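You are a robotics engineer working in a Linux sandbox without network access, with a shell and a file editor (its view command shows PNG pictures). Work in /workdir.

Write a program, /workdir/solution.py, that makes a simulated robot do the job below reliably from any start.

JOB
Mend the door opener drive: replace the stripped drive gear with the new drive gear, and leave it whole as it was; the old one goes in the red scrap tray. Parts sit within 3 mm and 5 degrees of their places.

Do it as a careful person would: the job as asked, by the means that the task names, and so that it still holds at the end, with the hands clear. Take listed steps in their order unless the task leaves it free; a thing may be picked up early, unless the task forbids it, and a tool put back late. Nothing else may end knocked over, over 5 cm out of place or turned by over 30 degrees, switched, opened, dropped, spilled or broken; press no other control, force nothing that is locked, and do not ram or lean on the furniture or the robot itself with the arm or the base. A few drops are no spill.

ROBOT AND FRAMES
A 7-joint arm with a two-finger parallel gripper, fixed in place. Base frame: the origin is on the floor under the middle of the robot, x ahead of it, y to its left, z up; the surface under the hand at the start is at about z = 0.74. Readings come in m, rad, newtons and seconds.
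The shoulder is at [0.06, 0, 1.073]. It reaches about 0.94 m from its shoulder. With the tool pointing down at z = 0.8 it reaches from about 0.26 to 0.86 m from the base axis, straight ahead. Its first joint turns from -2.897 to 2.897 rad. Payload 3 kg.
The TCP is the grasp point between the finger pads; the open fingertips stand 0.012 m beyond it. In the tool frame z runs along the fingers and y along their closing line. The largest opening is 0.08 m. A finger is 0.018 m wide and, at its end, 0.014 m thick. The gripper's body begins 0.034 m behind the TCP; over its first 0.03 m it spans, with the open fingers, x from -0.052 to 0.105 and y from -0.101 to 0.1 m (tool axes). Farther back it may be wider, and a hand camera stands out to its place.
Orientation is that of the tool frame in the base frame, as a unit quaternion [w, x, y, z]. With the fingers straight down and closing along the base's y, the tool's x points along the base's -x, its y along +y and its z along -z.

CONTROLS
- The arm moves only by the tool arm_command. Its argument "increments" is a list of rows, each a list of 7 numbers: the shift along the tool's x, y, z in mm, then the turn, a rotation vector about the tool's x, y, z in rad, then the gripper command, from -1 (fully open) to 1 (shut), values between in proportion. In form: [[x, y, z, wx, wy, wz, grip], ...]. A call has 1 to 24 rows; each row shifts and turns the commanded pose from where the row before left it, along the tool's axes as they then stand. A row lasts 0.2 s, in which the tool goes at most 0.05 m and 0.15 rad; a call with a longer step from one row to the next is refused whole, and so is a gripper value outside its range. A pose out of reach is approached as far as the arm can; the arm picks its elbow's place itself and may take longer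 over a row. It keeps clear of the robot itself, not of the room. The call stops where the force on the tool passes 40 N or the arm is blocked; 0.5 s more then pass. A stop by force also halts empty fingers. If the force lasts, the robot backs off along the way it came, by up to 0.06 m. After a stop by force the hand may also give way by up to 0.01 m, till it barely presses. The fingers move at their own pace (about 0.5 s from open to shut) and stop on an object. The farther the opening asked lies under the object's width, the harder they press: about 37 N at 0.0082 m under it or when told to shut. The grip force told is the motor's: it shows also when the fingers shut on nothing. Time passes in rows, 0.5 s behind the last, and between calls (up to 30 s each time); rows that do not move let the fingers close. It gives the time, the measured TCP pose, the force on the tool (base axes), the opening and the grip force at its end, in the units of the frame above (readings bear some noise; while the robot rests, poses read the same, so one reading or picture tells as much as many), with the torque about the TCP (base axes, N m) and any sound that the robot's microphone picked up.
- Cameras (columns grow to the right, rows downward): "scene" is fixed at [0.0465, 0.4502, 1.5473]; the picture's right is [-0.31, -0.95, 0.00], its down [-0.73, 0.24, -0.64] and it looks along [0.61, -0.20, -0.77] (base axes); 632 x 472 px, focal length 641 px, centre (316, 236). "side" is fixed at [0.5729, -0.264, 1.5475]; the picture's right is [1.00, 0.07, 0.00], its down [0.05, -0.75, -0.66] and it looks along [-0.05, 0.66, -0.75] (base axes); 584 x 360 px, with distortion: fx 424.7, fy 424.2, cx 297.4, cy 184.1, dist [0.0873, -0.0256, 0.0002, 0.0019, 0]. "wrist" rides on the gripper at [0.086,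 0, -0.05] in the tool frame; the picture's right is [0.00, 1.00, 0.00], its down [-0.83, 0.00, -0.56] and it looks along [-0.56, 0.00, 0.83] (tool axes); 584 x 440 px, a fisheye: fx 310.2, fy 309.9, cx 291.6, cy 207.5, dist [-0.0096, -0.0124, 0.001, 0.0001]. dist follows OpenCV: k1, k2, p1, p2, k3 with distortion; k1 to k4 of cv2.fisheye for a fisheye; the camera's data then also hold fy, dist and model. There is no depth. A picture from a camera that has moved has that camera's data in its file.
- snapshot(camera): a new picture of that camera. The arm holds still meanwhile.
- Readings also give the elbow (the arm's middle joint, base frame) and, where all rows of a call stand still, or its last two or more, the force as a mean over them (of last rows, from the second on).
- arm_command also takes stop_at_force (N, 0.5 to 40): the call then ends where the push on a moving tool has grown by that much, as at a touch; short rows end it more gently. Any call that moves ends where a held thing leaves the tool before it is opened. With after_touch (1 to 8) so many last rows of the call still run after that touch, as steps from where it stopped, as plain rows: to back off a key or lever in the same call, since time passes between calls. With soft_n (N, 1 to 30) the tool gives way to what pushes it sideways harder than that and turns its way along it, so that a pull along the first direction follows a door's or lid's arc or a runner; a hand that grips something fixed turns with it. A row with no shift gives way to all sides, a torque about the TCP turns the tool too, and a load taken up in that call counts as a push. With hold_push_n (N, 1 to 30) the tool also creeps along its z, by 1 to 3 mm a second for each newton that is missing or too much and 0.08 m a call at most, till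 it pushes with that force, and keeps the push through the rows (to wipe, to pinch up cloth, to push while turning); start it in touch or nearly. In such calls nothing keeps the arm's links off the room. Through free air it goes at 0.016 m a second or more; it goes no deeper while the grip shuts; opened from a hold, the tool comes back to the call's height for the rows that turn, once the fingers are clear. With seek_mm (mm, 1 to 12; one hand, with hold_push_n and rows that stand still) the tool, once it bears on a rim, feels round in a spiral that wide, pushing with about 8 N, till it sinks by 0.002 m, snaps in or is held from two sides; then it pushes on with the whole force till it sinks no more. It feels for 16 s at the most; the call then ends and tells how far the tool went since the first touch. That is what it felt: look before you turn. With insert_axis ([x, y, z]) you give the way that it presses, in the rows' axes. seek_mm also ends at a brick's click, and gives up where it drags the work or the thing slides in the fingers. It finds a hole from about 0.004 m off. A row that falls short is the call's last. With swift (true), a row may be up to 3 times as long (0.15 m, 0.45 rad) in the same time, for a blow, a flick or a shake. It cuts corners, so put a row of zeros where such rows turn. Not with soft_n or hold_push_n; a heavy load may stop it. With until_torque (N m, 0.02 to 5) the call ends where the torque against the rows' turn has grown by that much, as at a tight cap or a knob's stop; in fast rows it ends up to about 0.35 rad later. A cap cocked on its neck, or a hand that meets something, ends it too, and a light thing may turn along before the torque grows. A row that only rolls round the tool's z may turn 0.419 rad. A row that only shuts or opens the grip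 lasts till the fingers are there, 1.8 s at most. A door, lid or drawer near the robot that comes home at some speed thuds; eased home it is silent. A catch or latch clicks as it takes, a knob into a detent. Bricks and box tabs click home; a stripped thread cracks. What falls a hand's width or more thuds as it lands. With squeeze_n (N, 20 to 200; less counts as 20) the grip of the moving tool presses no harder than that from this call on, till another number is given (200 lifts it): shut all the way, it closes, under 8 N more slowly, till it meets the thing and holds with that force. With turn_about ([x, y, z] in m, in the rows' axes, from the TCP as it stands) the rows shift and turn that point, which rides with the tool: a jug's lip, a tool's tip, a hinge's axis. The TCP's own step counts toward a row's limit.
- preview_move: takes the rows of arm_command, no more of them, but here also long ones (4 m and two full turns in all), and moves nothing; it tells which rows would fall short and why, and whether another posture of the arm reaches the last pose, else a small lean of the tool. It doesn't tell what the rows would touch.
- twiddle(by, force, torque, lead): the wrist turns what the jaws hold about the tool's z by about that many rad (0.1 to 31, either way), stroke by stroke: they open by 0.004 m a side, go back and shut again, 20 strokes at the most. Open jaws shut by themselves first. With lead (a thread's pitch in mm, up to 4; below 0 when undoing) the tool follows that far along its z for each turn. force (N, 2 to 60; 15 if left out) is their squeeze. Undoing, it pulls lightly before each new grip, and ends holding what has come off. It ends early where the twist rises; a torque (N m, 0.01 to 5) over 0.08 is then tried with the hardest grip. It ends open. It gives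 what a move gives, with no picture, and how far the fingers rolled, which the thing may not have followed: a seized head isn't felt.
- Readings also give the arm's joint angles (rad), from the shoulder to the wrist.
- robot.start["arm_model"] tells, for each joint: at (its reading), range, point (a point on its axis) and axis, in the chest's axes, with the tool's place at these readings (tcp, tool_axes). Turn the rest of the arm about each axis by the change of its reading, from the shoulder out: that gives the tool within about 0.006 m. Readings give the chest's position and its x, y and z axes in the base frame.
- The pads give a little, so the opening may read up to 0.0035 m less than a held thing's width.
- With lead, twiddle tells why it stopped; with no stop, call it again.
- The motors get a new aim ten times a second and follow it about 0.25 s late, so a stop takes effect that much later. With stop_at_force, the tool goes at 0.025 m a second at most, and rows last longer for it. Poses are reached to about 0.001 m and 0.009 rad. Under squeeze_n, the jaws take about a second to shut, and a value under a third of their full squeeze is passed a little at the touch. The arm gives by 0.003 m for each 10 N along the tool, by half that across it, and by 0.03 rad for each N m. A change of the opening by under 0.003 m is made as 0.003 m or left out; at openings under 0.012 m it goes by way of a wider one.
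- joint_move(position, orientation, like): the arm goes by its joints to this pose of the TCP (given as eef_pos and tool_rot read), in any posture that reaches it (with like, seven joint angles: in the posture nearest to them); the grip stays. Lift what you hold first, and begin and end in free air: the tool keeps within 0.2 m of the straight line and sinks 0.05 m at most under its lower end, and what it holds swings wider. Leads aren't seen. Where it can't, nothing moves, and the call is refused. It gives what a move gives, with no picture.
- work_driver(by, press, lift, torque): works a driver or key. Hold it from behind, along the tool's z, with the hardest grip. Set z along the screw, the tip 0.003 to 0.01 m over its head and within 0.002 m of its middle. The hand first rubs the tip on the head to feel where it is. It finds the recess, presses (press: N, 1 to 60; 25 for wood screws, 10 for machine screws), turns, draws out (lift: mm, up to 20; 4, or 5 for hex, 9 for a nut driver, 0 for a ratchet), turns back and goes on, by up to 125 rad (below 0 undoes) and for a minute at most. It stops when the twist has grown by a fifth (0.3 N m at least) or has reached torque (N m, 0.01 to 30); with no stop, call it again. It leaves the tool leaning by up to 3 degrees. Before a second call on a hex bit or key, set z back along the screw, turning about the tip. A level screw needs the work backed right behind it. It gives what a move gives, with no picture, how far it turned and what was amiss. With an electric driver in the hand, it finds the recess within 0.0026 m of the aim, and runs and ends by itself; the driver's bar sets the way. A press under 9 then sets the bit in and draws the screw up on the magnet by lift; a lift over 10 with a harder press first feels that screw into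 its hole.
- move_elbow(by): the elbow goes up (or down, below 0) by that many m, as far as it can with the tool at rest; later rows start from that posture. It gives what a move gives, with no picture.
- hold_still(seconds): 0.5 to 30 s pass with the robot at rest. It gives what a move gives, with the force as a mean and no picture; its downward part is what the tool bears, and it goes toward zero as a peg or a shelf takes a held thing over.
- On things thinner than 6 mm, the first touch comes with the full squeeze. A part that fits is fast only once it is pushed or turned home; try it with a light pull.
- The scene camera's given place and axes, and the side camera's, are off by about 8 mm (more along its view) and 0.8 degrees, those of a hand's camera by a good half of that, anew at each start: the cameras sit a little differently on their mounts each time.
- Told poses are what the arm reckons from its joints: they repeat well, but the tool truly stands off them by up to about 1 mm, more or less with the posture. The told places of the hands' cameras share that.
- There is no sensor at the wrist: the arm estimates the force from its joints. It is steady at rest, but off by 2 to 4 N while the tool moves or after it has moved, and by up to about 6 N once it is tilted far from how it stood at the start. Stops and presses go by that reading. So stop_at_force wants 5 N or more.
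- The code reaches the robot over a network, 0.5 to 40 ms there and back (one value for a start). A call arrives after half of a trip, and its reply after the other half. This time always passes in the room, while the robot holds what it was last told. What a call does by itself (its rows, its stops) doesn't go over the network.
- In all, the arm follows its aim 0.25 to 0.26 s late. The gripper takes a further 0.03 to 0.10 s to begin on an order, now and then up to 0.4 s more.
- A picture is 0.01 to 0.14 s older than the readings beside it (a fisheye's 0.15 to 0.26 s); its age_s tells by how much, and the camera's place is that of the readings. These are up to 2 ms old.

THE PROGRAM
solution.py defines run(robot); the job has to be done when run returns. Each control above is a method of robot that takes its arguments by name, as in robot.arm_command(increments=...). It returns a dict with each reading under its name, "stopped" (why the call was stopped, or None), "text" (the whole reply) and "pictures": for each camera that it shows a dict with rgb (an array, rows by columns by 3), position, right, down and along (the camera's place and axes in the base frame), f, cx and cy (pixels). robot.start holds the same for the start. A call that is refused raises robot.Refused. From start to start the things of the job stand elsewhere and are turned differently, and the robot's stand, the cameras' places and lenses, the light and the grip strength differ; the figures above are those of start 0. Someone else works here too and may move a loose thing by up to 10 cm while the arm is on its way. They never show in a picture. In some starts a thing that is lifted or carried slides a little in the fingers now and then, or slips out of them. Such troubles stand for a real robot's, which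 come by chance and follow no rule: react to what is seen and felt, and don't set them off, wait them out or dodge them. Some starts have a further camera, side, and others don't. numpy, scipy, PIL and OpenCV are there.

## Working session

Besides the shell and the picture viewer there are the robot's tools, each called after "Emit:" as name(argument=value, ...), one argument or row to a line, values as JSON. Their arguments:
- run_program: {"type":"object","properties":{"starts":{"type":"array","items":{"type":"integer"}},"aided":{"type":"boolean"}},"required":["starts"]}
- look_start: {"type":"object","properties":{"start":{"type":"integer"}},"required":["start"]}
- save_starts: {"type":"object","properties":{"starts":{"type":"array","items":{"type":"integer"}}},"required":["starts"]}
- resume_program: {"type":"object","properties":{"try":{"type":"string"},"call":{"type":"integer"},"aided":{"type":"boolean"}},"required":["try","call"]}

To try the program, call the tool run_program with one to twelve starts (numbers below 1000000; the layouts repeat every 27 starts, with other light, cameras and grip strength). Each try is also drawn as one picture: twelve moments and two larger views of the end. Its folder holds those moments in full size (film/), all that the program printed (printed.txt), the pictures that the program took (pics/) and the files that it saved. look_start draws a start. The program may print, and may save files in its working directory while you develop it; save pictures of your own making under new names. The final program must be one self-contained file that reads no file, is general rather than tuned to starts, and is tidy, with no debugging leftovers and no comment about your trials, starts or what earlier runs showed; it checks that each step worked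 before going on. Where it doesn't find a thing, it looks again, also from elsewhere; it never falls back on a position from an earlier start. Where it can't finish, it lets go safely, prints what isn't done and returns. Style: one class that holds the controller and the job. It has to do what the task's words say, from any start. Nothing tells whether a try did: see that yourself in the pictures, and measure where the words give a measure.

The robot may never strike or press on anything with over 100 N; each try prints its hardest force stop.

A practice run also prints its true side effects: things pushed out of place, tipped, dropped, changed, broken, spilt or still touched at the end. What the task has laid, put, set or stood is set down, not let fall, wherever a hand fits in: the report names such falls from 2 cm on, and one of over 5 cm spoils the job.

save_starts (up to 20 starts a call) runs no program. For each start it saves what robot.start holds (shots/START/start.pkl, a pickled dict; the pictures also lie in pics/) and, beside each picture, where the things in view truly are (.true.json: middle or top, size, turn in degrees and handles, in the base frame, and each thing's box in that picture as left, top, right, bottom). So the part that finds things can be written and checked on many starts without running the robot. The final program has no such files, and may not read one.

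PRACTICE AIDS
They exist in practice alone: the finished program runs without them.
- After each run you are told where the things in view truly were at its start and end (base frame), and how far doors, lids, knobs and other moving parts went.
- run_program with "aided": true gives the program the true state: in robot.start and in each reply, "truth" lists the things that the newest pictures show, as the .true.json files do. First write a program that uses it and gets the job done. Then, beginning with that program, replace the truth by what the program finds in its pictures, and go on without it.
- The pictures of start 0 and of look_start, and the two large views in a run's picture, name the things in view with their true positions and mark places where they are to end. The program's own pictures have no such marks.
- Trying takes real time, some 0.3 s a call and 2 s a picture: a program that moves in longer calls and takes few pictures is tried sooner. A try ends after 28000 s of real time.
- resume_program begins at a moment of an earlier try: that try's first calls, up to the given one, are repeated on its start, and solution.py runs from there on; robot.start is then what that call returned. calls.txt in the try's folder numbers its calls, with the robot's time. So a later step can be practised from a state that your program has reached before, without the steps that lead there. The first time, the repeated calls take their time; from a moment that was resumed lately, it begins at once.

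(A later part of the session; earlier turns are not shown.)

View /workdir/v/a.png

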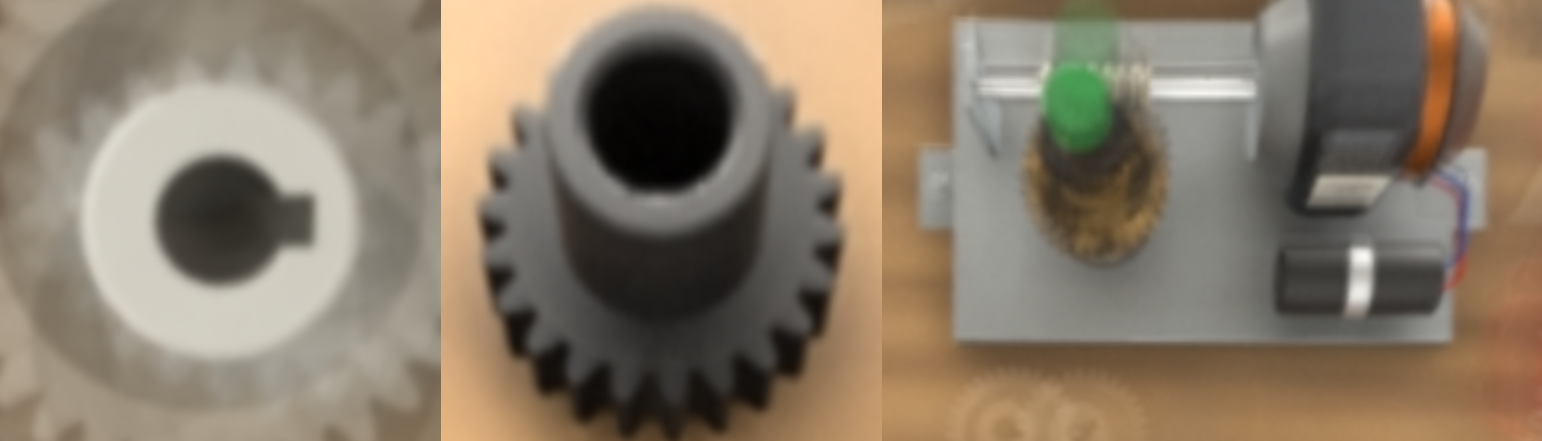

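```bash
cd /workdir && ls && wc job.py && sed -n 1,420p job.py
```

```text
__pycache__
aided.py
c0.npy
c1.py
c2.py
c3.py
c4.py
c5.py
cam.py
dev.py
edge.py
fix.pkl
job.py
kin.py
lib.py
montage.py
pics
runs
shots
show1.py
solution.py
st1.py
start0
t1.py
t2.py
t3.py
t4.py
v
vis.py
 1110  6767 56898 job.py
"""Replaces the stripped drive gear of a door opener drive.

The cap, the limit gear and the collar come off the shaft and are stood on the table. The stripped gear goes
into the scrap tray, the new gear goes onto the shaft's key, and the other parts go back in their order.

Lengths are in metres and angles in degrees. A tool pose is (point, yaw, tilt): the hand camera is on the side
opposite to yaw, and tilt leans the wrist towards yaw. A part's place is its foot (the middle of its lower face)
and its axes. The drive's frame has its origin under the shaft, x towards the motor and y towards the worm.
"""
from types import SimpleNamespace as Record

import cv2
import numpy as np
from scipy.ndimage import binary_fill_holes, minimum_filter1d
from scipy.optimize import least_squares
from scipy.spatial.transform import Rotation

EAST, NORTH, UP = LEVEL = np.eye(3)
FLAT = EAST + NORTH

TABLE, TRAY_FLOOR, PLATE, TRAY_RIM, SHAFT_TOP, ABOVE_ALL = 0.74, 0.744, 0.752, 0.768, 0.8705, 1.02
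TRAY_HALF = np.array([0.065, 0.06])
PLATE_SPANS = (-0.075, 0.175), (-0.06, 0.1)
DRIVE_BLOCKS = (  # x span, y span, top: tabs, plate, capacitor, pedestal, worm and bracket, motor, shaft
    ((-0.092, 0.192), (-0.004, 0.036), 0.746), (*PLATE_SPANS, PLATE), ((0.083, 0.18), (-0.05, 0.0), 0.79),
    ((-0.014, 0.014), (-0.014, 0.014), 0.815), ((-0.06, 0.07), (0.028, 0.056), 0.814),
    ((0.068, 0.165), (-0.005, 0.088), 0.848), ((-0.006, 0.006), (-0.006, 0.006), SHAFT_TOP))
MAP_SPANS, CELL = ((-0.8, 0.8), (-0.35, 0.6)), 0.002
LOOKOUTS = (0.03, -0.02), (0.32, -0.02), (-0.28, -0.04), (-0.26, 0.2), (0.34, 0.2), (-0.55, 0.05), (0.58, 0.05)

CAMERA = np.array([0.086, 0, -0.05])
HAND_BLOCKS = (  # x, y and z spans in the tool's frame: palm, body, connector, camera, wrist
    ((-0.022, 0.022, 0.01), (-0.102, 0.102, 0.01), (-0.06, -0.034, 0.03)),
    ((-0.033, 0.033, 0.01), (-0.102, 0.102, 0.01), (-0.125, -0.07, 0.02)),
    ((-0.053, -0.03, 0.01), (-0.03, 0.03, 0.01), (-0.1, -0.046, 0.015)),
    ((0.07, 0.104, 0.01), (-0.018, 0.018, 0.01), (-0.075, -0.052, 0.012)),
    ((0.068, 0.078, 0.01), (-0.018, 0.018, 0.01), (-0.036, -0.036, 0.01)),
    ((-0.055, 0.055, 0.02), (-0.055, 0.055, 0.02), (-0.22, -0.13, 0.03)),
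    ((-0.08, 0.08, 0.04), (-0.08, 0.08, 0.04), (-0.36, -0.26, 0.05)))
TILTS = 0, 20, -20, 40, -30, 50
GEAR_TILT, GEAR_YAW = 40, 205  # the lean at which the palm clears the shaft while a drive gear is on its seat
KEY_YAW = -90
HOVER = 0.05
ATTEMPTS = 14


def make_part(name, colour, seat, grip, leans, rings, circles):
    """A turned part: rings (inner and outer radius, bottom, top) and sharp circles (radius, height) in mm."""
    rings, circles = np.array(rings) / 1000, np.array(circles) / 1000
    return Record(name=name, colour=colour, seat=seat, grip=grip, leans=leans, rings=rings, circles=circles,
                  hub=rings[0, 1], radius=rings[:, 1].max(), height=rings[:, 3].max(), place=None, mounted=True)


def make_parts():
    gear = (0.79, 0.0297, (90, 136, 180), [(6.3, 14, 0, 33), (14, 24, 0, 10), (24, 31.5, 0, 16)],
            [(6.4, 33), (14, 32.8), (24, 16.2), (14, 10.2), (6.4, 0)])
    return (
        make_part('retainer cap', 'green', 0.861, 0.014, (90, 180), [(6.3, 11.5, 0, 15.7), (0, 10.3, 10, 17)],
                  [(10.1, 17), (11.5, 15.7), (11.5, 0.3), (6.3, 0)]),
        make_part('limit gear', 'black', 0.839, 0.0215, (90, 118, 180), [(6.5, 10, 0, 20), (10, 16.5, 0, 8)],
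                  [(6.8, 20), (10, 20), (10, 8), (6.8, 0)]),
        make_part('shaft collar', 'yellow', 0.823, 0.017, (90,), [(6.5, 10.5, 0, 16)],
                  [(6.7, 16), (10.5, 15.9), (6.7, 0), (10.5, 0.1)]),
        make_part('stripped drive gear', 'brown', *gear),
        make_part('new drive gear', 'white', *gear))


# ---------------------------------------------------------------------------------------------------- geometry

def heading(yaw):
    return np.stack([np.cos(np.radians(yaw)), np.sin(np.radians(yaw)), 0 * np.asarray(yaw)], -1)


def bearing(vector):
    return np.degrees(np.arctan2(vector[1], vector[0]))


def wrap(angle, low=-180):
    return (angle - low) % 360 + low


def unit(vectors):
    return vectors / (np.linalg.norm(vectors, axis=-1, keepdims=True) + 1e-12)


def apart(one, other):
    return np.linalg.norm((one - other)[..., :2], axis=-1)


def turned(yaw, lean=0):
    return Rotation.from_euler('ZY', [yaw, lean], degrees=True).as_matrix()


def attitude(yaw, tilt):
    return turned(yaw, tilt) * [-1, 1, -1]


def lean_of(axes):
    return np.degrees(np.arccos(np.clip(axes[2, 2], -1, 1)))


def mesh(*spans):
    """An array of points that fill a box; a span is (low, high, spacing)."""
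    lines = [np.linspace(low, high, int(np.ceil((high - low) / step - 1e-6)) + 1) for low, high, step in spans]
    return np.stack(np.meshgrid(*lines, indexing='ij'), -1)


def lattice(*spans):
    return mesh(*spans).reshape(-1, len(spans))


def ramp(values, low, high):
    return np.clip((values - low) / (high - low), 0, 1)


def disc(radius):
    return cv2.getStructuringElement(cv2.MORPH_ELLIPSE, (2 * round(radius) + 1,) * 2)


def rim_points(part):
    """Points round the outer corners of a part, in its own frame."""
    ring = heading(np.arange(0, 360, 15))
    return np.vstack([ring * outer + UP * z for _, outer, *ends in part.rings for z in ends])


def middle_of(part, place):
    return place.foot + place.axes[:, 2] * part.height / 2


def resting(part, axes, spot, support):
    """The place of a part with these axes that rests on a support with its middle over a spot."""
    foot = (spot - axes[:, 2] * part.height / 2) * FLAT + UP * (support - (rim_points(part) @ axes[2]).min())
    return Record(foot=foot, axes=axes, support=support)


def hand_points(gap):
    """Points that fill the hand, in the tool's frame."""
    finger = np.vstack([lattice((-0.009, 0.009, 0.005), (0, 0.014, 0.005), (-0.008, 0.012, 0.01)),
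                        lattice((-0.011, 0.011, 0.006), (0, 0.028, 0.005), (-0.034, -0.014, 0.01))]) + NORTH * gap / 2
    return np.vstack([finger, finger * [1, -1, 1], *(lattice(*block) for block in HAND_BLOCKS)])


def tip_drop(tilt):
    """How far the lowest corner of a fingertip is under the TCP."""
    return 0.012 * np.cos(np.radians(tilt)) + 0.009 * abs(np.sin(np.radians(tilt)))


def grip_of(part, place, yaw, tilt):
    """The TCP's point and the width between the pads for a grip: an upright part is taken by its hub."""
    if lean_of(place.axes) < 20:
        point = place.foot + place.axes[:, 2] * (part.grip + tip_drop(tilt) - tip_drop(0))
        return point + heading(yaw) * tilt / 10000, 2 * part.hub
    _, radius, low, high = part.rings[part.rings[:, 1].argmax()]
    point = place.foot + place.axes[:, 2] * (low + high) / 2
    point[2] = max(point[2] + 0.003, place.support + tip_drop(tilt) + 0.002)
    return point, 2 * radius


# ------------------------------------------------------------------------------------------------------ vision

def make_view(picture, fix):
    """A picture with its camera's pose, its edge strengths and its maps of colours."""
    view = Record(picture=picture)
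    aim_view(view, fix)
    root = cv2.GaussianBlur(np.sqrt(picture['rgb'].astype(np.float32) + 6), (0, 0), 0.8)
    gx, gy = (cv2.Scharr(root, -1, *order, scale=1 / 32) for order in ((1, 0), (0, 1)))
    view.tensor = np.dstack([(gx * gx).sum(2), (gx * gy).sum(2), (gy * gy).sum(2)])
    logs = np.log(root ** 2 - 2)
    red, yellow, light = logs[..., 0] - logs[..., 1], logs[..., 1] - logs[..., 2], logs.mean(2)
    wood = ramp(red + yellow, 0.3, 0.42) * ramp(red, 0.05, 0.12) * ramp(red, 0.6, 0.45)
    grey = ramp(abs(red) + abs(yellow), 0.42, 0.28)
    light -= np.average(light, weights=wood + 0.001)
    view.colours = dict(
        wood=wood, grey=grey, brown=wood * ramp(light, 0.1, -0.4), yellow=ramp(yellow, 0.55, 0.75),
        red=ramp(red, 0.55, 0.8) * ramp(yellow, 0.5, 0.3), green=ramp(red, -0.1, -0.3) * ramp(yellow, 0.05, 0.2),
        black=grey * ramp(light, 0.1, -0.5), white=grey * ramp(light, -0.6, 0.2))
    view.clear = np.ones_like(light)
    return view


def aim_view(view, fix):
    """Sets a view's pose from the told one and a correction (shift, turn) of the camera's mount."""
    told = view.picture
    axes = Rotation.from_matrix(np.array([told['right'], told['down'], told['along']]).T).as_matrix()
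    view.eye = np.array(told['position']) + axes @ fix[:3]
    view.axes = axes @ Rotation.from_rotvec(fix[3:]).as_matrix()


def project(view, points):
    told = view.picture
    local = (points - view.eye) @ view.axes
    if told.get('model') == 'fisheye':
        spread = np.hypot(local[..., 0], local[..., 1]) + 1e-12
        angle = np.arctan2(spread, local[..., 2])
        scale = angle * np.polyval([*told['dist'][::-1], 1], angle ** 2) / spread
    else:
        scale = 1 / np.maximum(local[..., 2], 0.01)
    return local[..., :2] * scale[..., None] * [told['f'], told.get('fy', told['f'])] + [told['cx'], told['cy']]


def sample(image, pixels):
    """The values of an image at a two-dimensional array of pixels."""
    return cv2.remap(image, pixels.astype(np.float32), None, cv2.INTER_LINEAR)


def colour_at(view, colour, points):
    """How much of a colour shows at a two-dimensional array of points; nothing where the hand hides them."""
    return sample(view.colours[colour] * view.clear, project(view, points))


def edges_at(view, points, steps):
    """How clearly edges run along the steps at sets of points, from -1 to 1."""
    centre = points[len(points) // 2]
    tx, ty = unit(project(view, centre + steps / 2) - project(view, centre - steps / 2)).T
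    xx, xy, yy = np.moveaxis(sample(view.tensor, project(view, points)), -1, 0)
    along = np.sqrt(abs(xx * tx * tx + 2 * xy * tx * ty + yy * ty * ty))
    across = np.sqrt(abs(xx + yy - along ** 2))
    return (across - along) / (across + along + 0.5)


def blobs(view, colour, grid, radius):
    """The points of a grid where a patch of the colour and radius stands out, the clearest first."""
    values = colour_at(view, colour, grid)
    size = radius / np.linalg.norm(grid[1, 0] - grid[0, 0])
    contrast = cv2.GaussianBlur(values, (0, 0), 0.6 * size) - cv2.GaussianBlur(values, (0, 0), 1.6 * size)
    peaks = (contrast == cv2.dilate(contrast, disc(size))) & (contrast > 0.12)
    return grid[peaks][np.argsort(-contrast[peaks])]


def solid(part, points):
    radial, axial = np.hypot(points[..., 0], points[..., 1]), points[..., 2]
    return np.any([(radial >= a) & (radial < b) & (axial > c) & (axial < d) for a, b, c, d in part.rings], 0)


def template(part, axes, eye):
    """What an eye sees of a part, both taken from the part's foot: edges, points on it and points beside it."""
    eye = eye @ axes
    ring = heading(bearing(eye) + np.arange(5, 360, 10))
    points = [ring * radius + UP * z for radius, z in part.circles]
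    steps = [np.cross(UP, ring) * radius * np.radians(10) for radius, _ in part.circles]
    top = part.rings[0, 3]
    for side in (-1, 1):
        flank = heading(bearing(eye) + side * np.degrees(np.arccos(part.hub / max(part.hub, np.hypot(*eye[:2])))))
        points.append(flank * part.hub + UP * np.linspace(0, top, 12)[1:-1, None])
        steps.append(np.tile(UP * top / 11, (10, 1)))
    points, steps = np.vstack(points), np.vstack(steps)
    sight = unit(eye - points)
    across = np.cross(sight, steps)
    rays = points[:, None] + sight[:, None] * np.arange(0.001, 2.5 * part.radius, 0.001)[:, None]
    seen = ~np.all([solid(part, rays + unit(across)[:, None] * side).any(1) for side in (-0.0003, 0.0003)], 0)

    middle, reach = UP * part.height / 2, 1.3 * np.hypot(part.radius, part.height / 2)
    sideways = unit(np.cross(eye - middle, [0.01, 0.02, 1]))
    screen = middle + mesh(*[(-reach, reach, reach / 10)] * 2) @ [sideways, np.cross(unit(eye - middle), sideways)]
    rays = screen[:, :, None] + unit(eye - screen)[:, :, None] * np.linspace(-reach, reach, 40)[:, None]
    hit = solid(part, rays).any(2)
    beside = cv2.dilate(hit.astype(np.uint8), np.ones((5, 5))) > hit
    return Record(points=points[seen] @ axes.T, steps=steps[seen] @ axes.T, on=screen[hit] @ axes.T,
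                  beside=screen[beside] @ axes.T, weights=np.linalg.norm(across[seen], axis=1) / (10 * part.radius))


def fit(views, part, place, spans, step=0.001, finest=0.0001):
    """The place, within the spans (vectors) round a guess, at which a part matches the views best."""
    foot, ways, halves = place.foot, unit(np.array(spans)), np.linalg.norm(spans, axis=1)
    shapes = [template(part, place.axes, view.eye - foot) for view in views]
    while True:
        feet = (foot + lattice(*[(-half, half, step) for half in halves]) @ ways)[:, None]
        scores = np.zeros(len(feet))
        for view, shape in zip(views, shapes):
            on, beside = (sample(view.colours[part.colour], project(view, feet + spots)).mean(1)
                          for spots in (shape.on, shape.beside))
            scores += (edges_at(view, feet + shape.points, shape.steps) - 0.15) @ shape.weights + (on - beside) / 2
        foot = feet[scores.argmax(), 0]
        if step <= finest:
            return Record(foot=foot, axes=place.axes, support=place.support, score=scores.max() / len(views))
        step /= 2.5
        halves = np.full(len(ways), 3 * step)


def best_of(places):
    return max(places, key=lambda place: place.score)


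def identify(views, part, spot, supports, turn_step):
    """The way of resting near a spot in which a part matches the views best."""
    def attempt(axes, middle, support, span):
        return fit(views, part, resting(part, axes, middle, support), LEVEL[:2] * span, span / 6, 0.0005)

    ways = [turned(yaw, lean) for lean in (0, *part.leans) for yaw in range(0, 360, turn_step if lean % 180 else 360)]
    place = best_of(attempt(axes, spot, support, 0.012) for axes in ways for support in supports)
    if 1 < lean_of(place.axes) < 179:
        place = best_of(attempt(turned(yaw) @ place.axes, middle_of(part, place), place.support, 0.003)
                        for yaw in np.linspace(-0.6, 0.6, 9) * turn_step)
    return place


def keyway_yaw(view, gear):
    """The direction of the keyway of an upright drive gear."""
    side = lattice((0.007, 0.009, 0.0004), (0.0025, 0.0025, 1))
    end = lattice((0.0095, 0.0095, 1), (-0.002, 0.002, 0.0007))
    edges = np.vstack([side, side * [1, -1], end]) @ LEVEL[:2]
    steps = np.vstack([np.tile(EAST, (2 * len(side), 1)), np.tile(NORTH, (len(end), 1))]) * 0.0005
    top = gear.place.foot + UP * gear.height
    return max(np.arange(360.0), key=lambda yaw: edges_at(
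        view, (top + edges @ turned(yaw).T)[None], steps @ turned(yaw).T).sum())


def plate_yaw(view, shaft):
    """The direction of the drive's x, from its grey plate on the wooden table, and how well that shows."""
    def placed(points, yaws):
        return np.array([shaft * FLAT + UP * PLATE + points @ turned(yaw).T[:2] for yaw in yaws])

    (left, right), (front, back) = PLATE_SPANS
    plate = lattice((left + 0.005, right - 0.005, 0.01), (front + 0.005, back - 0.005, 0.01))
    table = np.vstack([lattice((left - 0.03, right + 0.03, 0.01), (front - 0.03, front - 0.008, 0.01)),
                       lattice((left - 0.04, left - 0.02, 0.01), (front, back, 0.01))])
    yaws = np.arange(0, 360, 2)
    scores = (colour_at(view, 'grey', placed(plate, yaws)).mean(1)
              * colour_at(view, 'wood', placed(table, yaws)).mean(1))
    yaws = yaws[scores.argmax()] + np.arange(-8, 8.1, 0.2)
    along, across = np.arange(left, right, 0.004), np.arange(front, back, 0.004)
    sharpness = 0
    for points, way in ((np.c_[along, 0 * along + front], 0), (np.c_[0 * across + left, across], 90)):
        step = heading(yaws.mean() + way) * 0.001
        sharpness += np.max([edges_at(view, placed(points, yaws) + np.cross(UP, step) * shift, step[None]).sum(1)
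                             for shift in np.arange(-4, 4.1, 0.5)], 0)
    return yaws[sharpness.argmax()], scores.max()


def tray_in(view, grid):
    """The red tray that a view shows within a grid of points at the height of its rim, or None."""
    patches = blobs(view, 'red', grid, TRAY_HALF[0])
    if not len(patches):
        return None
    offsets = mesh(*[(-0.13, 0.13, CELL)] * 2) @ LEVEL[:2]
    trays = []
    for yaw in range(0, 180, 4):
        points = patches[0] + offsets @ turned(yaw).T
        cover = cv2.blur(colour_at(view, 'red', points) - colour_at(view, 'wood', points),
                         tuple(round(2 * half / CELL) for half in TRAY_HALF[::-1]))
        trays.append(Record(middle=points.reshape(-1, 3)[cover.argmax()], axes=turned(yaw), score=cover.max()))
    tray = best_of(trays)
    return tray if tray.score > 0.3 else None


# ---------------------------------------------------------------------------------------------------------- job

class GearSwap:
    """The arm's controller and the job. A step that does not work out raises RuntimeError and is taken anew."""

    def __init__(self, robot):
        self.robot = robot
        self.reading = robot.start
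        self.arm = {key: np.array(value) for key, value in robot.start['arm_model'].items()}
        self.shoulder = self.arm['point'][0] + robot.start['chest position']
        self.gap = 0.08
        self.fix = np.zeros(6)
        self.parts = self.cap, self.limit, self.collar, self.old, self.new = make_parts()
        self.new.mounted = False
        self.held = None
        self.snapped = False
        self.tray = None
        self.last_seen = None
        self.grip_lines = {}
        self.set_drive(np.zeros(3), 0)
        self.fixtures = np.full(self.grid.shape[:2], ABOVE_ALL, np.float32)
        self.table = self.free = np.zeros(self.grid.shape[:2], bool)

    # ------------------------------------------------------------------------------------------------ the arm

    @property
    def tcp(self):
        return np.array(self.reading['eef_pos'])

    @property
    def tool(self):
        return Rotation.from_quat(np.roll(self.reading['tool_rot'], -1)).as_matrix()

    @property
    def pose(self):
        tool = self.tool
        return self.tcp, bearing(tool[:, 1]) - 90, np.degrees(np.arctan2(tool[2, 0], -tool[2, 2]))

    @property
    def force(self):
        return np.array(self.reading['force'])

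    def azimuth(self, point):
        return bearing(point - self.shoulder)

    def unwound(self, point, yaw):
        """The yaw as the last joint reaches it at this point."""
        return self.azimuth(point) + wrap(yaw - self.azimuth(point), -150)

    def reaches(self, point, yaw, tilt):
        """Whether the arm reaches a pose with its elbow up and all joints off their limits."""
        arm, goal, azimuth = self.arm, attitude(yaw, tilt), self.azimuth(point)
        angles = np.array([np.radians(azimuth), 0.5, 0, 1.8, 0, 0.9, np.radians(azimuth - self.unwound(point, yaw))])
        for _ in range(15):
            turn, shift, axes, pivots = LEVEL, self.shoulder - arm['point'][0], [], []
            for axis, pivot, change in zip(arm['axis'], arm['point'], angles - arm['at']):
                axes.append(turn @ axis)
                pivots.append(turn @ pivot + shift)
                turn = turn @ cv2.Rodrigues(axis * change)[0]
                shift = pivots[-1] - turn @ pivot
            tcp = turn @ arm['tcp'] + shift
            error = np.r_[point - tcp, Rotation.from_matrix(goal @ arm['tool_axes'] @ turn.T).as_rotvec()]
            if np.linalg.norm(error) < 0.001:
                spare = np.minimum(angles - arm['range'][:, 0], arm['range'][:, 1] - angles)
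                return bool(np.all(spare > [0.1, 0.1, 0, 0.1, 0.9, 0.2, 0.2]) and 0.62 < angles[3] < 2.85)
            jacobian = np.c_[np.cross(axes, tcp - pivots), axes].T * [1, 1, 0, 1, 1, 1, 1]
            step = jacobian.T @ np.linalg.solve(jacobian @ jacobian.T + 1e-4 * np.eye(6), error)
            angles += step / max(1, 2 * abs(step).max())
        return False

    def follow(self, poses, **options):
        """Takes the tool through the poses; False if the arm stopped on the way."""
        rows, point, axes = [], self.tcp, self.tool
        for goal, yaw, tilt in poses:
            turn = Rotation.from_matrix(axes.T @ attitude(yaw, tilt)).as_rotvec()
```

```bash
cd /workdir && sed -n 420,800p job.py
```

```text
            turn = Rotation.from_matrix(axes.T @ attitude(yaw, tilt)).as_rotvec()
            rows.append([*((goal - point) @ axes * 1000).tolist(), *turn.tolist(), float(1 - self.gap / 0.04)])
            point, axes = goal, attitude(yaw, tilt)
        for first in range(0, len(rows), 24):
            self.reading = self.robot.arm_command(increments=rows[first:first + 24], **options)
            self.snapped |= 'snap' in str(self.reading.get('heard'))
            if self.held and self.gap == 0 and self.reading['opening'] < 0.008:
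                part, self.held, self.last_seen = self.held.part, None, self.tcp
                raise RuntimeError(f'the {part.name} slipped out of the fingers')
            if self.reading['stopped']:
                return False
        return True

    def between(self, start, goal, stride):
        """Evenly spaced poses from one pose to another, without the first."""
        start, goal = (np.r_[point, self.unwound(point, yaw), tilt] for point, yaw, tilt in (start, goal))
        change = goal - start
        count = int(max(np.linalg.norm(change[:3]) / stride, np.hypot(*change[3:]) / 7)) + 1
        return [(pose[:3], *pose[3:]) for pose in np.linspace(start, goal, count + 1)[1:]]

    def move(self, pose, stride=0.01, **options):
        """Takes the tool straight to a pose; False if the arm stopped on the way."""
        return self.follow(self.between(self.pose, pose, stride) + [pose], **options)

    def nudge(self, shift, twist=0, stride=0.002, **options):
        """Changes the commanded pose by a shift and a twist about the vertical, whatever the tool bears on."""
        point, yaw, tilt = self.pose
        return self.move((point + shift, yaw + twist, tilt), stride, **options)

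    def settle(self, pose):
        """Closes the last fraction of a millimetre that friction in the joints leaves."""
        for _ in range(3):
            if apart(self.tcp, pose[0]) < 0.0005:
                return
            self.move(pose)

    def set_jaws(self, gap):
        self.gap = min(gap, 0.08)
        self.follow([self.pose], squeeze_n=60)

    # ---------------------------------------------------------------------------------------- room for the hand

    def set_drive(self, shaft, yaw):
        self.shaft, self.drive_yaw, self.drive = shaft * FLAT, yaw, turned(yaw)
        self.layout = mesh(*[(*span, CELL) for span in MAP_SPANS])
        self.grid = self.shaft + self.layout @ self.drive.T[:2]

    def at(self, chart, points):
        """The values of a chart of the table under some points."""
        cells = np.rint((((points - self.shaft) @ self.drive)[..., :2] - self.layout[0, 0]) / CELL).astype(int)
        return chart[tuple(np.moveaxis(np.clip(cells, 0, np.array(chart.shape) - 1), -1, 0))]

    def relief(self, without=None):
        """A chart of the heights of all that is known to be on the table."""
        heights = self.fixtures.copy()
        if self.tray:
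            inset = (TRAY_HALF - abs((self.grid - self.tray.middle) @ self.tray.axes[:, :2])).min(2)
            heights[inset > -0.003] = TRAY_RIM + 0.002
            heights[inset > 0.01] = TRAY_FLOOR
        for part in self.parts:
            if part.place and part is not without:
                corners = part.place.foot + rim_points(part) @ part.place.axes.T
                middle = middle_of(part, part.place)
                under = apart(self.grid, middle) < apart(corners, middle).max() + 0.001
                heights[under] = np.maximum(heights[under], corners[:, 2].max() + 0.002)
        return heights

    def bulk(self):
        """Points that fill the hand and what it holds, in the tool's frame."""
        if not self.held:
            return hand_points(max(self.gap, self.reading['opening']))
        load = [rim_points(self.held.part) * [scale, scale, 1] for scale in (1, 0.6, 0.2)]
        return np.vstack([hand_points(self.reading['opening']), self.held.foot + np.vstack(load) @ self.held.axes.T])

    def lowest(self, relief, points, pose):
        """The height at which the TCP is when the points, lowered at this pose, touch the relief."""
        offsets = points @ attitude(*pose[1:]).T
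        return (self.at(relief, pose[0] + offsets) - offsets[:, 2]).max()

    def room(self, reliefs, points, pose):
        """The widest of the margins that the hand keeps on its way down to a pose; 0 if it does not fit."""
        return max([margin for margin, relief in reliefs.items()
                    if self.lowest(relief, points, pose) <= pose[0][2] + 0.0005], default=0)

    def reliefs(self, without=None):
        relief = self.relief(without)
        return {margin: cv2.dilate(relief, disc(margin / CELL)) for margin in (0.012, 0.008, 0.004, 0.002)}

    def airspace(self):
        """The chart of the heights that the hand and its load stay above while they travel."""
        return np.maximum(cv2.dilate(self.relief(), disc(0.016 / CELL)) + 0.018, TABLE + 0.04)

    def route(self, corners):
        """Poses from the present one through the corners, as high as the things on the way make it necessary."""
        stride = 0.016 if self.held else 0.03
        poses = [self.pose]
        for corner in corners:
            poses += self.between(poses[-1], corner, stride)
        airspace, points = self.airspace(), self.bulk()
        heights = np.array([self.lowest(airspace, points, pose) for pose in poses])
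        heights[[0, -1]] = np.maximum(heights[[0, -1]], [poses[0][0][2], poses[-1][0][2]])
        heights = np.minimum(np.maximum.accumulate(heights), np.maximum.accumulate(heights[::-1])[::-1])
        order = np.arange(len(poses))
        heights = (heights - abs(order - order[:, None]) * stride).max(1)
        raised = [(point * FLAT + UP * z, yaw, tilt) for (point, yaw, tilt), z in zip(poses, heights)]
        return (self.between(poses[0], raised[0], stride) + raised
                + self.between(raised[-1], poses[-1], stride / 2) + poses[-1:] * 2)

    def travel(self, pose, by=None):
        """Takes the tool to a pose, over everything on the way and if need be with the hand upright midway."""
        start = self.pose
        yaw = (self.unwound(*start[:2]) + self.unwound(*pose[:2])) / 2
        azimuth = (self.azimuth(start[0]) + self.azimuth(pose[0])) / 2
        midway = self.shoulder * FLAT + heading(azimuth) * 0.55 + UP * pose[0][2]
        ways = [[], [(midway, yaw, 0)]] if by is None else [[(by, yaw, tilt)] for tilt in (pose[2], 20, 0)]
        for way in ways:
            poses = self.route(way + [pose])
            if all(self.reaches(*step) for step in poses[3::3]):
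                break
        if not self.follow(poses) or np.linalg.norm(self.tcp - pose[0]) > 0.006:
            raise RuntimeError('the arm did not get to where it was sent')

    # -------------------------------------------------------------------------------------------------- looking

    def wrist_view(self, picture):
        view = make_view(picture, self.fix)
        rows, columns = np.indices(view.clear.shape)
        fingers = project(view, self.tcp + self.tool @ [0.011, 0, 0.013])[1]
        view.clear *= (rows < fingers - 12) & (np.hypot(rows - picture['cy'], columns - picture['cx']) < 320)
        return view

    def look(self):
        return self.wrist_view(self.robot.snapshot(camera='wrist')['pictures']['wrist'])

    def look_at(self, point, distance, swing=0, slants=((20, 10), (0, 25), (0, 40), (-15, 52))):
        """A view of a point from about this distance; slants are pairs of tool tilt and angle of view."""
        airspace, points, azimuth = self.airspace(), self.bulk(), self.azimuth(point)
        for short in np.arange(0, 0.5, 0.06):
            for yaw in azimuth + np.array([swing, swing / 2, 0]):
                for tilt, slant in slants:
                    eye = point - heading(azimuth) * short + turned(yaw, -slant)[:, 2] * distance
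                    tcp = eye - attitude(yaw, tilt) @ CAMERA
                    tcp[2] = max(tcp[2], self.lowest(airspace, points, (tcp, yaw, tilt)))
                    if self.reaches(tcp, yaw, tilt):
                        self.travel((tcp, yaw, tilt))
                        return self.look()
        raise RuntimeError('a place to be looked at is out of reach')

    def lookouts(self, near=None):
        """Points of the table that cover the work area; those round a given point come first."""
        points = [self.shaft + self.drive @ [x, y, TABLE] for x, y in LOOKOUTS]
        return points if near is None else [near * FLAT + UP * TABLE, *sorted(points, key=lambda p: apart(p, near))]

    def find_drive(self):
        """Finds the green cap that stands over a grey plate, roughly."""
        grid = mesh((0, 1, 0.003), (-0.9, 0.9, 0.003), (self.cap.seat + 0.009,) * 2 + (1,))[:, :, 0]
        pictures = self.reading['pictures']
        hints = [spot for camera in ('scene', 'wrist') if camera in pictures
                 for spot in blobs(make_view(pictures[camera], self.fix), 'green', grid, self.cap.radius)[:2]]
        sweep = [self.shoulder * FLAT + heading(azimuth) * 0.6 + UP * PLATE for azimuth in (30, 0, 60, -30, -60)]
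        for hint in hints + sweep:
            view = self.look_at(hint, 0.3)
            for spot in blobs(view, 'green', grid, self.cap.radius)[:4]:
                place = fit([view], self.cap, resting(self.cap, LEVEL, spot, self.cap.seat), LEVEL[:2] * 0.008)
                if place.score > 0.3 and plate_yaw(view, place.foot)[1] > 0.45:
                    view = self.look_at(place.foot + (PLATE - place.foot[2]) * UP, 0.38)
                    place = fit([view], self.cap, place, LEVEL[:2] * 0.025)
                    self.set_drive(place.foot, plate_yaw(view, place.foot)[0])
                    return view
        raise RuntimeError('the drive was not found')

    def chart_table(self, views):
        """Charts the table, its free places and the heights of what stands on it for good."""
        wood = np.max([colour_at(view, 'wood', self.grid + UP * TABLE) for view in views], 0) > 0.5
        wood = cv2.morphologyEx(wood.astype(np.uint8), cv2.MORPH_OPEN, disc(5))
        outline = max(cv2.findContours(wood, cv2.RETR_EXTERNAL, cv2.CHAIN_APPROX_SIMPLE)[0], key=cv2.contourArea)
        self.table = cv2.fillConvexPoly(np.zeros_like(wood), cv2.convexHull(outline), 1) > 0
        if self.new.place:
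            wood[apart(self.grid, self.new.place.foot) < 0.05] = 1
        x, y = np.moveaxis(self.layout, -1, 0)
        loose = binary_fill_holes(wood) & (wood == 0)
        behind = (wood == 0) & (y > PLATE_SPANS[1][1] + 0.004)
        front = minimum_filter1d(np.where(behind & ~loose, y, 1).min(1), 41)[:, None]
        leaning = np.clip(TABLE + 0.02 + 1.45 * (y - front), TABLE + 0.035, ABOVE_ALL)
        self.fixtures = np.where(behind, leaning, TABLE).astype(np.float32)
        self.free = wood > 0
        for (left, right), (near, far), top in DRIVE_BLOCKS:
            block = (x >= left) & (x <= right) & (y >= near) & (y <= far)
            self.fixtures[block] = np.maximum(self.fixtures[block], top)
            self.free[block] = False

    def calibrate(self):
        """Finds the shaft's place and the error of the hand camera's mount from views all round the cap."""
        views, cap, yaw = [], self.cap, self.drive_yaw
        for height, swing, tilt in ((0.92, 30, 0), (0.92, GEAR_YAW, 0), (0.96, GEAR_YAW, GEAR_TILT),
                                    (0.915, GEAR_YAW, GEAR_TILT), (0.97, 90, 0), (0.915, 90, 0)):
            self.travel((self.shaft + UP * height, yaw + swing, tilt))
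            views.append(self.look())

        def misfit(unknowns):
            for view in views:
                aim_view(view, unknowns[:6])
            middle = np.r_[unknowns[6:], cap.seat + 0.012]
            errors = [project(view, middle) - pixel for view, pixel in zip(views, pixels)]
            return np.r_[np.ravel(errors) / 0.7, unknowns[:3] / 0.005, unknowns[3:6] / 0.008]

        for span in (0.018, 0.002):
            pixels = []
            for view in views:
                place = resting(cap, LEVEL, self.shaft, cap.seat)
                sight = unit(place.foot - view.eye)
                across = unit(np.cross(sight, view.axes[:, 1]))
                ways = np.array([across, np.cross(sight, across), sight])
                place = fit([view], cap, fit([view], cap, place, ways[:2] * span), ways * [[0.001], [0.001], [0.003]])
                pixels.append(project(view, place.foot + UP * 0.012))
            result = least_squares(misfit, np.r_[self.fix, self.shaft[:2]], x_scale=0.001, loss='soft_l1')
            remains = misfit(result.x)[:-6]
            self.fix, self.shaft = result.x[:6], np.r_[result.x[6:], 0]
        if np.median(abs(remains)) > 2:
            raise RuntimeError('the views of the cap do not agree')

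    def survey(self):
        """Learns where everything is before anything is touched."""
        views = [self.find_drive()] + [self.look_at(point, 0.38) for point in self.lookouts()[1:4]]
        self.chart_table(views)
        self.stack_up()
        self.calibrate()
        for view in views:
            aim_view(view, self.fix)
        self.set_drive(self.shaft, plate_yaw(views[0], self.shaft)[0])
        self.chart_table(views)
        self.stack_up()
        self.find_tray(views)
        self.find(self.new, views)
        self.chart_table(views)

    def stack_up(self):
        for part in self.parts[:4]:
            part.place = resting(part, self.drive, self.shaft, part.seat)

    def views_from(self, views, near):
        """The given views, then new ones from all over the table, as they are asked for."""
        yield from views
        for swing in (0, 100):
            for point in self.lookouts(near):
                yield self.look_at(point, 0.34, swing)

    def find_tray(self, views):
        for view in self.views_from(views, self.tray.middle if self.tray else None):
            tray = tray_in(view, self.grid[::2, ::2] + UP * TRAY_RIM)
            if tray and self.at(self.table, tray.middle):
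                self.tray = tray
                return
        raise RuntimeError('the scrap tray was not found')

    def supports(self, relief, spot):
        """The heights of the surfaces on which a part near a spot may rest."""
        heights = self.at(relief, spot + lattice((-0.012, 0.012, 0.006), (-0.012, 0.012, 0.006), (0, 0, 1)))
        return [level for level in (TABLE, TRAY_FLOOR, PLATE) if (abs(heights - level) < 0.001).any()]

    def sightings(self, view, part):
        """Places at which a view seems to show a loose part, the likeliest first."""
        relief, places = self.relief(part), []
        for spot in blobs(view, part.colour, self.grid[::2, ::2] + UP * (TABLE + part.height / 2), 1.1 * part.radius):
            lifted = spot + (view.eye - spot) * (PLATE - TABLE) / (view.eye - spot)[2]
            supports = self.supports(relief, spot) or self.supports(relief, lifted)
            if part is self.new and not supports and self.at(self.fixtures, spot) < TABLE + 0.04:
                supports = [TABLE]
            if supports and self.at(self.table, spot) and len(places) < 5:
                places.append(identify([view], part, lifted if supports[0] == PLATE else spot, supports[:1], 45))
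        return sorted((place for place in places if place.score > 0.2), key=lambda place: -place.score)

    def inspect(self, part, guess):
        """Looks at a place from two sides; True if the part rests there, and then its place is known."""
        spot = middle_of(part, guess)
        supports = self.supports(self.relief(part), spot) or [TABLE]
        views = [self.look_at(spot, 0.11 + 2 * part.radius, swing, ((0, 32), (0, 45), (-15, 52))) for swing in (0, 110)]
        place = identify(views, part, spot, supports, 20)
        if place.score > 0.36:
            part.place, part.mounted = place, False
        return place.score > 0.36

    def on_shaft(self, view, part):
        """The place at which a view shows a part on the shaft, or None."""
        low, high = part.seat - 0.002, SHAFT_TOP + 0.002
        place = best_of(fit([view], part, resting(part, self.drive, self.shaft, z), LEVEL * 0.0015, 0.0008, 0.0004)
                        for z in np.arange(low, high, 0.003))
        place = fit([view], part, resting(part, self.drive, self.shaft, place.foot[2]), [UP * 0.002])
        return place if place.score > 0.17 else None

    def find(self, part, views=()):
        """Searches for a part, first where it was last: it may be on the shaft, or lie anywhere in any way."""
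        part.place, part.mounted, near = None, False, self.last_seen
        self.set_jaws(0.044)
        if near is not None and apart(near, self.shaft) < 0.03:
            self.travel((self.shaft + UP * 0.915, self.drive_yaw + 90, 0))
            part.place = self.on_shaft(self.look(), part)
            if part.place:
                part.mounted = True
                return
        for view in self.views_from(views, near):
            if any(self.inspect(part, place) for place in self.sightings(view, part)[:2]):
                return
        raise LookupError(f'the {part.name} was not found')

    def confirm(self, part, view):
        """Checks in a close view that a part is at its place, and takes its exact place from the view."""
        if part.mounted:
            place = self.on_shaft(view, part)
        else:
            place = fit([view], part, part.place, LEVEL[:2] * 0.008)
        if not place or place.score < (0.17 if part.mounted else 0.36):
            self.last_seen, part.place = part.place.foot, None
            raise RuntimeError(f'the {part.name} is not where it was')
        moved = np.linalg.norm(place.foot - part.place.foot)
        part.place = place
        return moved

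    # ------------------------------------------------------------------------------------------------- handling

    def shaft_grip(self, part):
        """The yaw and the tilt with which a part is held on the shaft."""
        if part is self.old or part is self.new:
            return self.drive_yaw + GEAR_YAW, GEAR_TILT
        return self.drive_yaw + 90, 0

    def choose_grip(self, part, options):
        """Of (cost, yaw, tilt) options, the cheapest that fits and is in reach, as yaw, tilt and gap; or None."""
        reliefs, ranked = self.reliefs(part), []
        for spare in (0.018, 0.008):
            width = grip_of(part, part.place, 0, 0)[1]
            gap = min(width + spare, 0.08)
            points = hand_points(gap)
            for cost, yaw, tilt in options:
                point = grip_of(part, part.place, yaw, tilt)[0]
                room = self.room(reliefs, points, (point, yaw, tilt))
                if room:
                    ranked.append((cost + 0.004 / room + 0.008 / spare, yaw, tilt, gap))
        for _, yaw, tilt, gap in sorted(ranked):
            point = grip_of(part, part.place, yaw, tilt)[0]
            if self.reaches(point, yaw, tilt) and self.reaches(point + UP * HOVER, yaw, tilt):
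                return yaw, tilt, gap
        return None

    def any_grip(self, part, cost):
        """The best grip on a loose part by a cost of yaw and tilt; the closing line is square to the part's axis."""
        if 20 < lean_of(part.place.axes) < 160:
            yaws = bearing(part.place.axes[:, 2]) + np.array([0, 180])
        else:
            yaws = self.drive_yaw + np.arange(0, 360, 15)
        grip = self.choose_grip(part, [(cost(yaw, tilt), yaw, tilt) for yaw in yaws for tilt in TILTS])
        if not grip:
            self.last_seen, part.place = part.place.foot, None
            raise RuntimeError(f'the hand does not fit round the {part.name}')
        return grip

    def approach(self, part, yaw, tilt, gap):
        """Brings the open hand over a part and looks at it."""
        point = grip_of(part, part.place, yaw, tilt)[0] + UP * HOVER
        point[2] = max(point[2], 0.905 if part.mounted else 0)
        self.gap = gap
        self.travel((point, yaw, tilt))
        view = self.look()
        if self.confirm(part, view) > 0.006:
            raise RuntimeError(f'the {part.name} has moved')
        return view

    def grasp(self, part, yaw, tilt):
        """Comes down on a part from above, takes it and lifts it off its support."""
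        place = part.place
        point, width = grip_of(part, place, yaw, tilt)
        above = (point + UP * (0.025 if not part.mounted else SHAFT_TOP + 0.024 - point[2]), yaw, tilt)
        arrived = self.move(above, stop_at_force=10)
        self.settle(above)
        arrived = arrived and self.move((point, yaw, tilt), 0.005, stop_at_force=8)
        if arrived or self.tcp[2] < point[2] + 0.002:
            self.set_jaws(0)
        self.last_seen, part.place = place.foot, None
        if abs(self.reading['opening'] - width + 0.0005) > 0.0035:
            self.let_go(width + 0.012)
            raise RuntimeError(f'the fingers did not close on the {part.name}')
```

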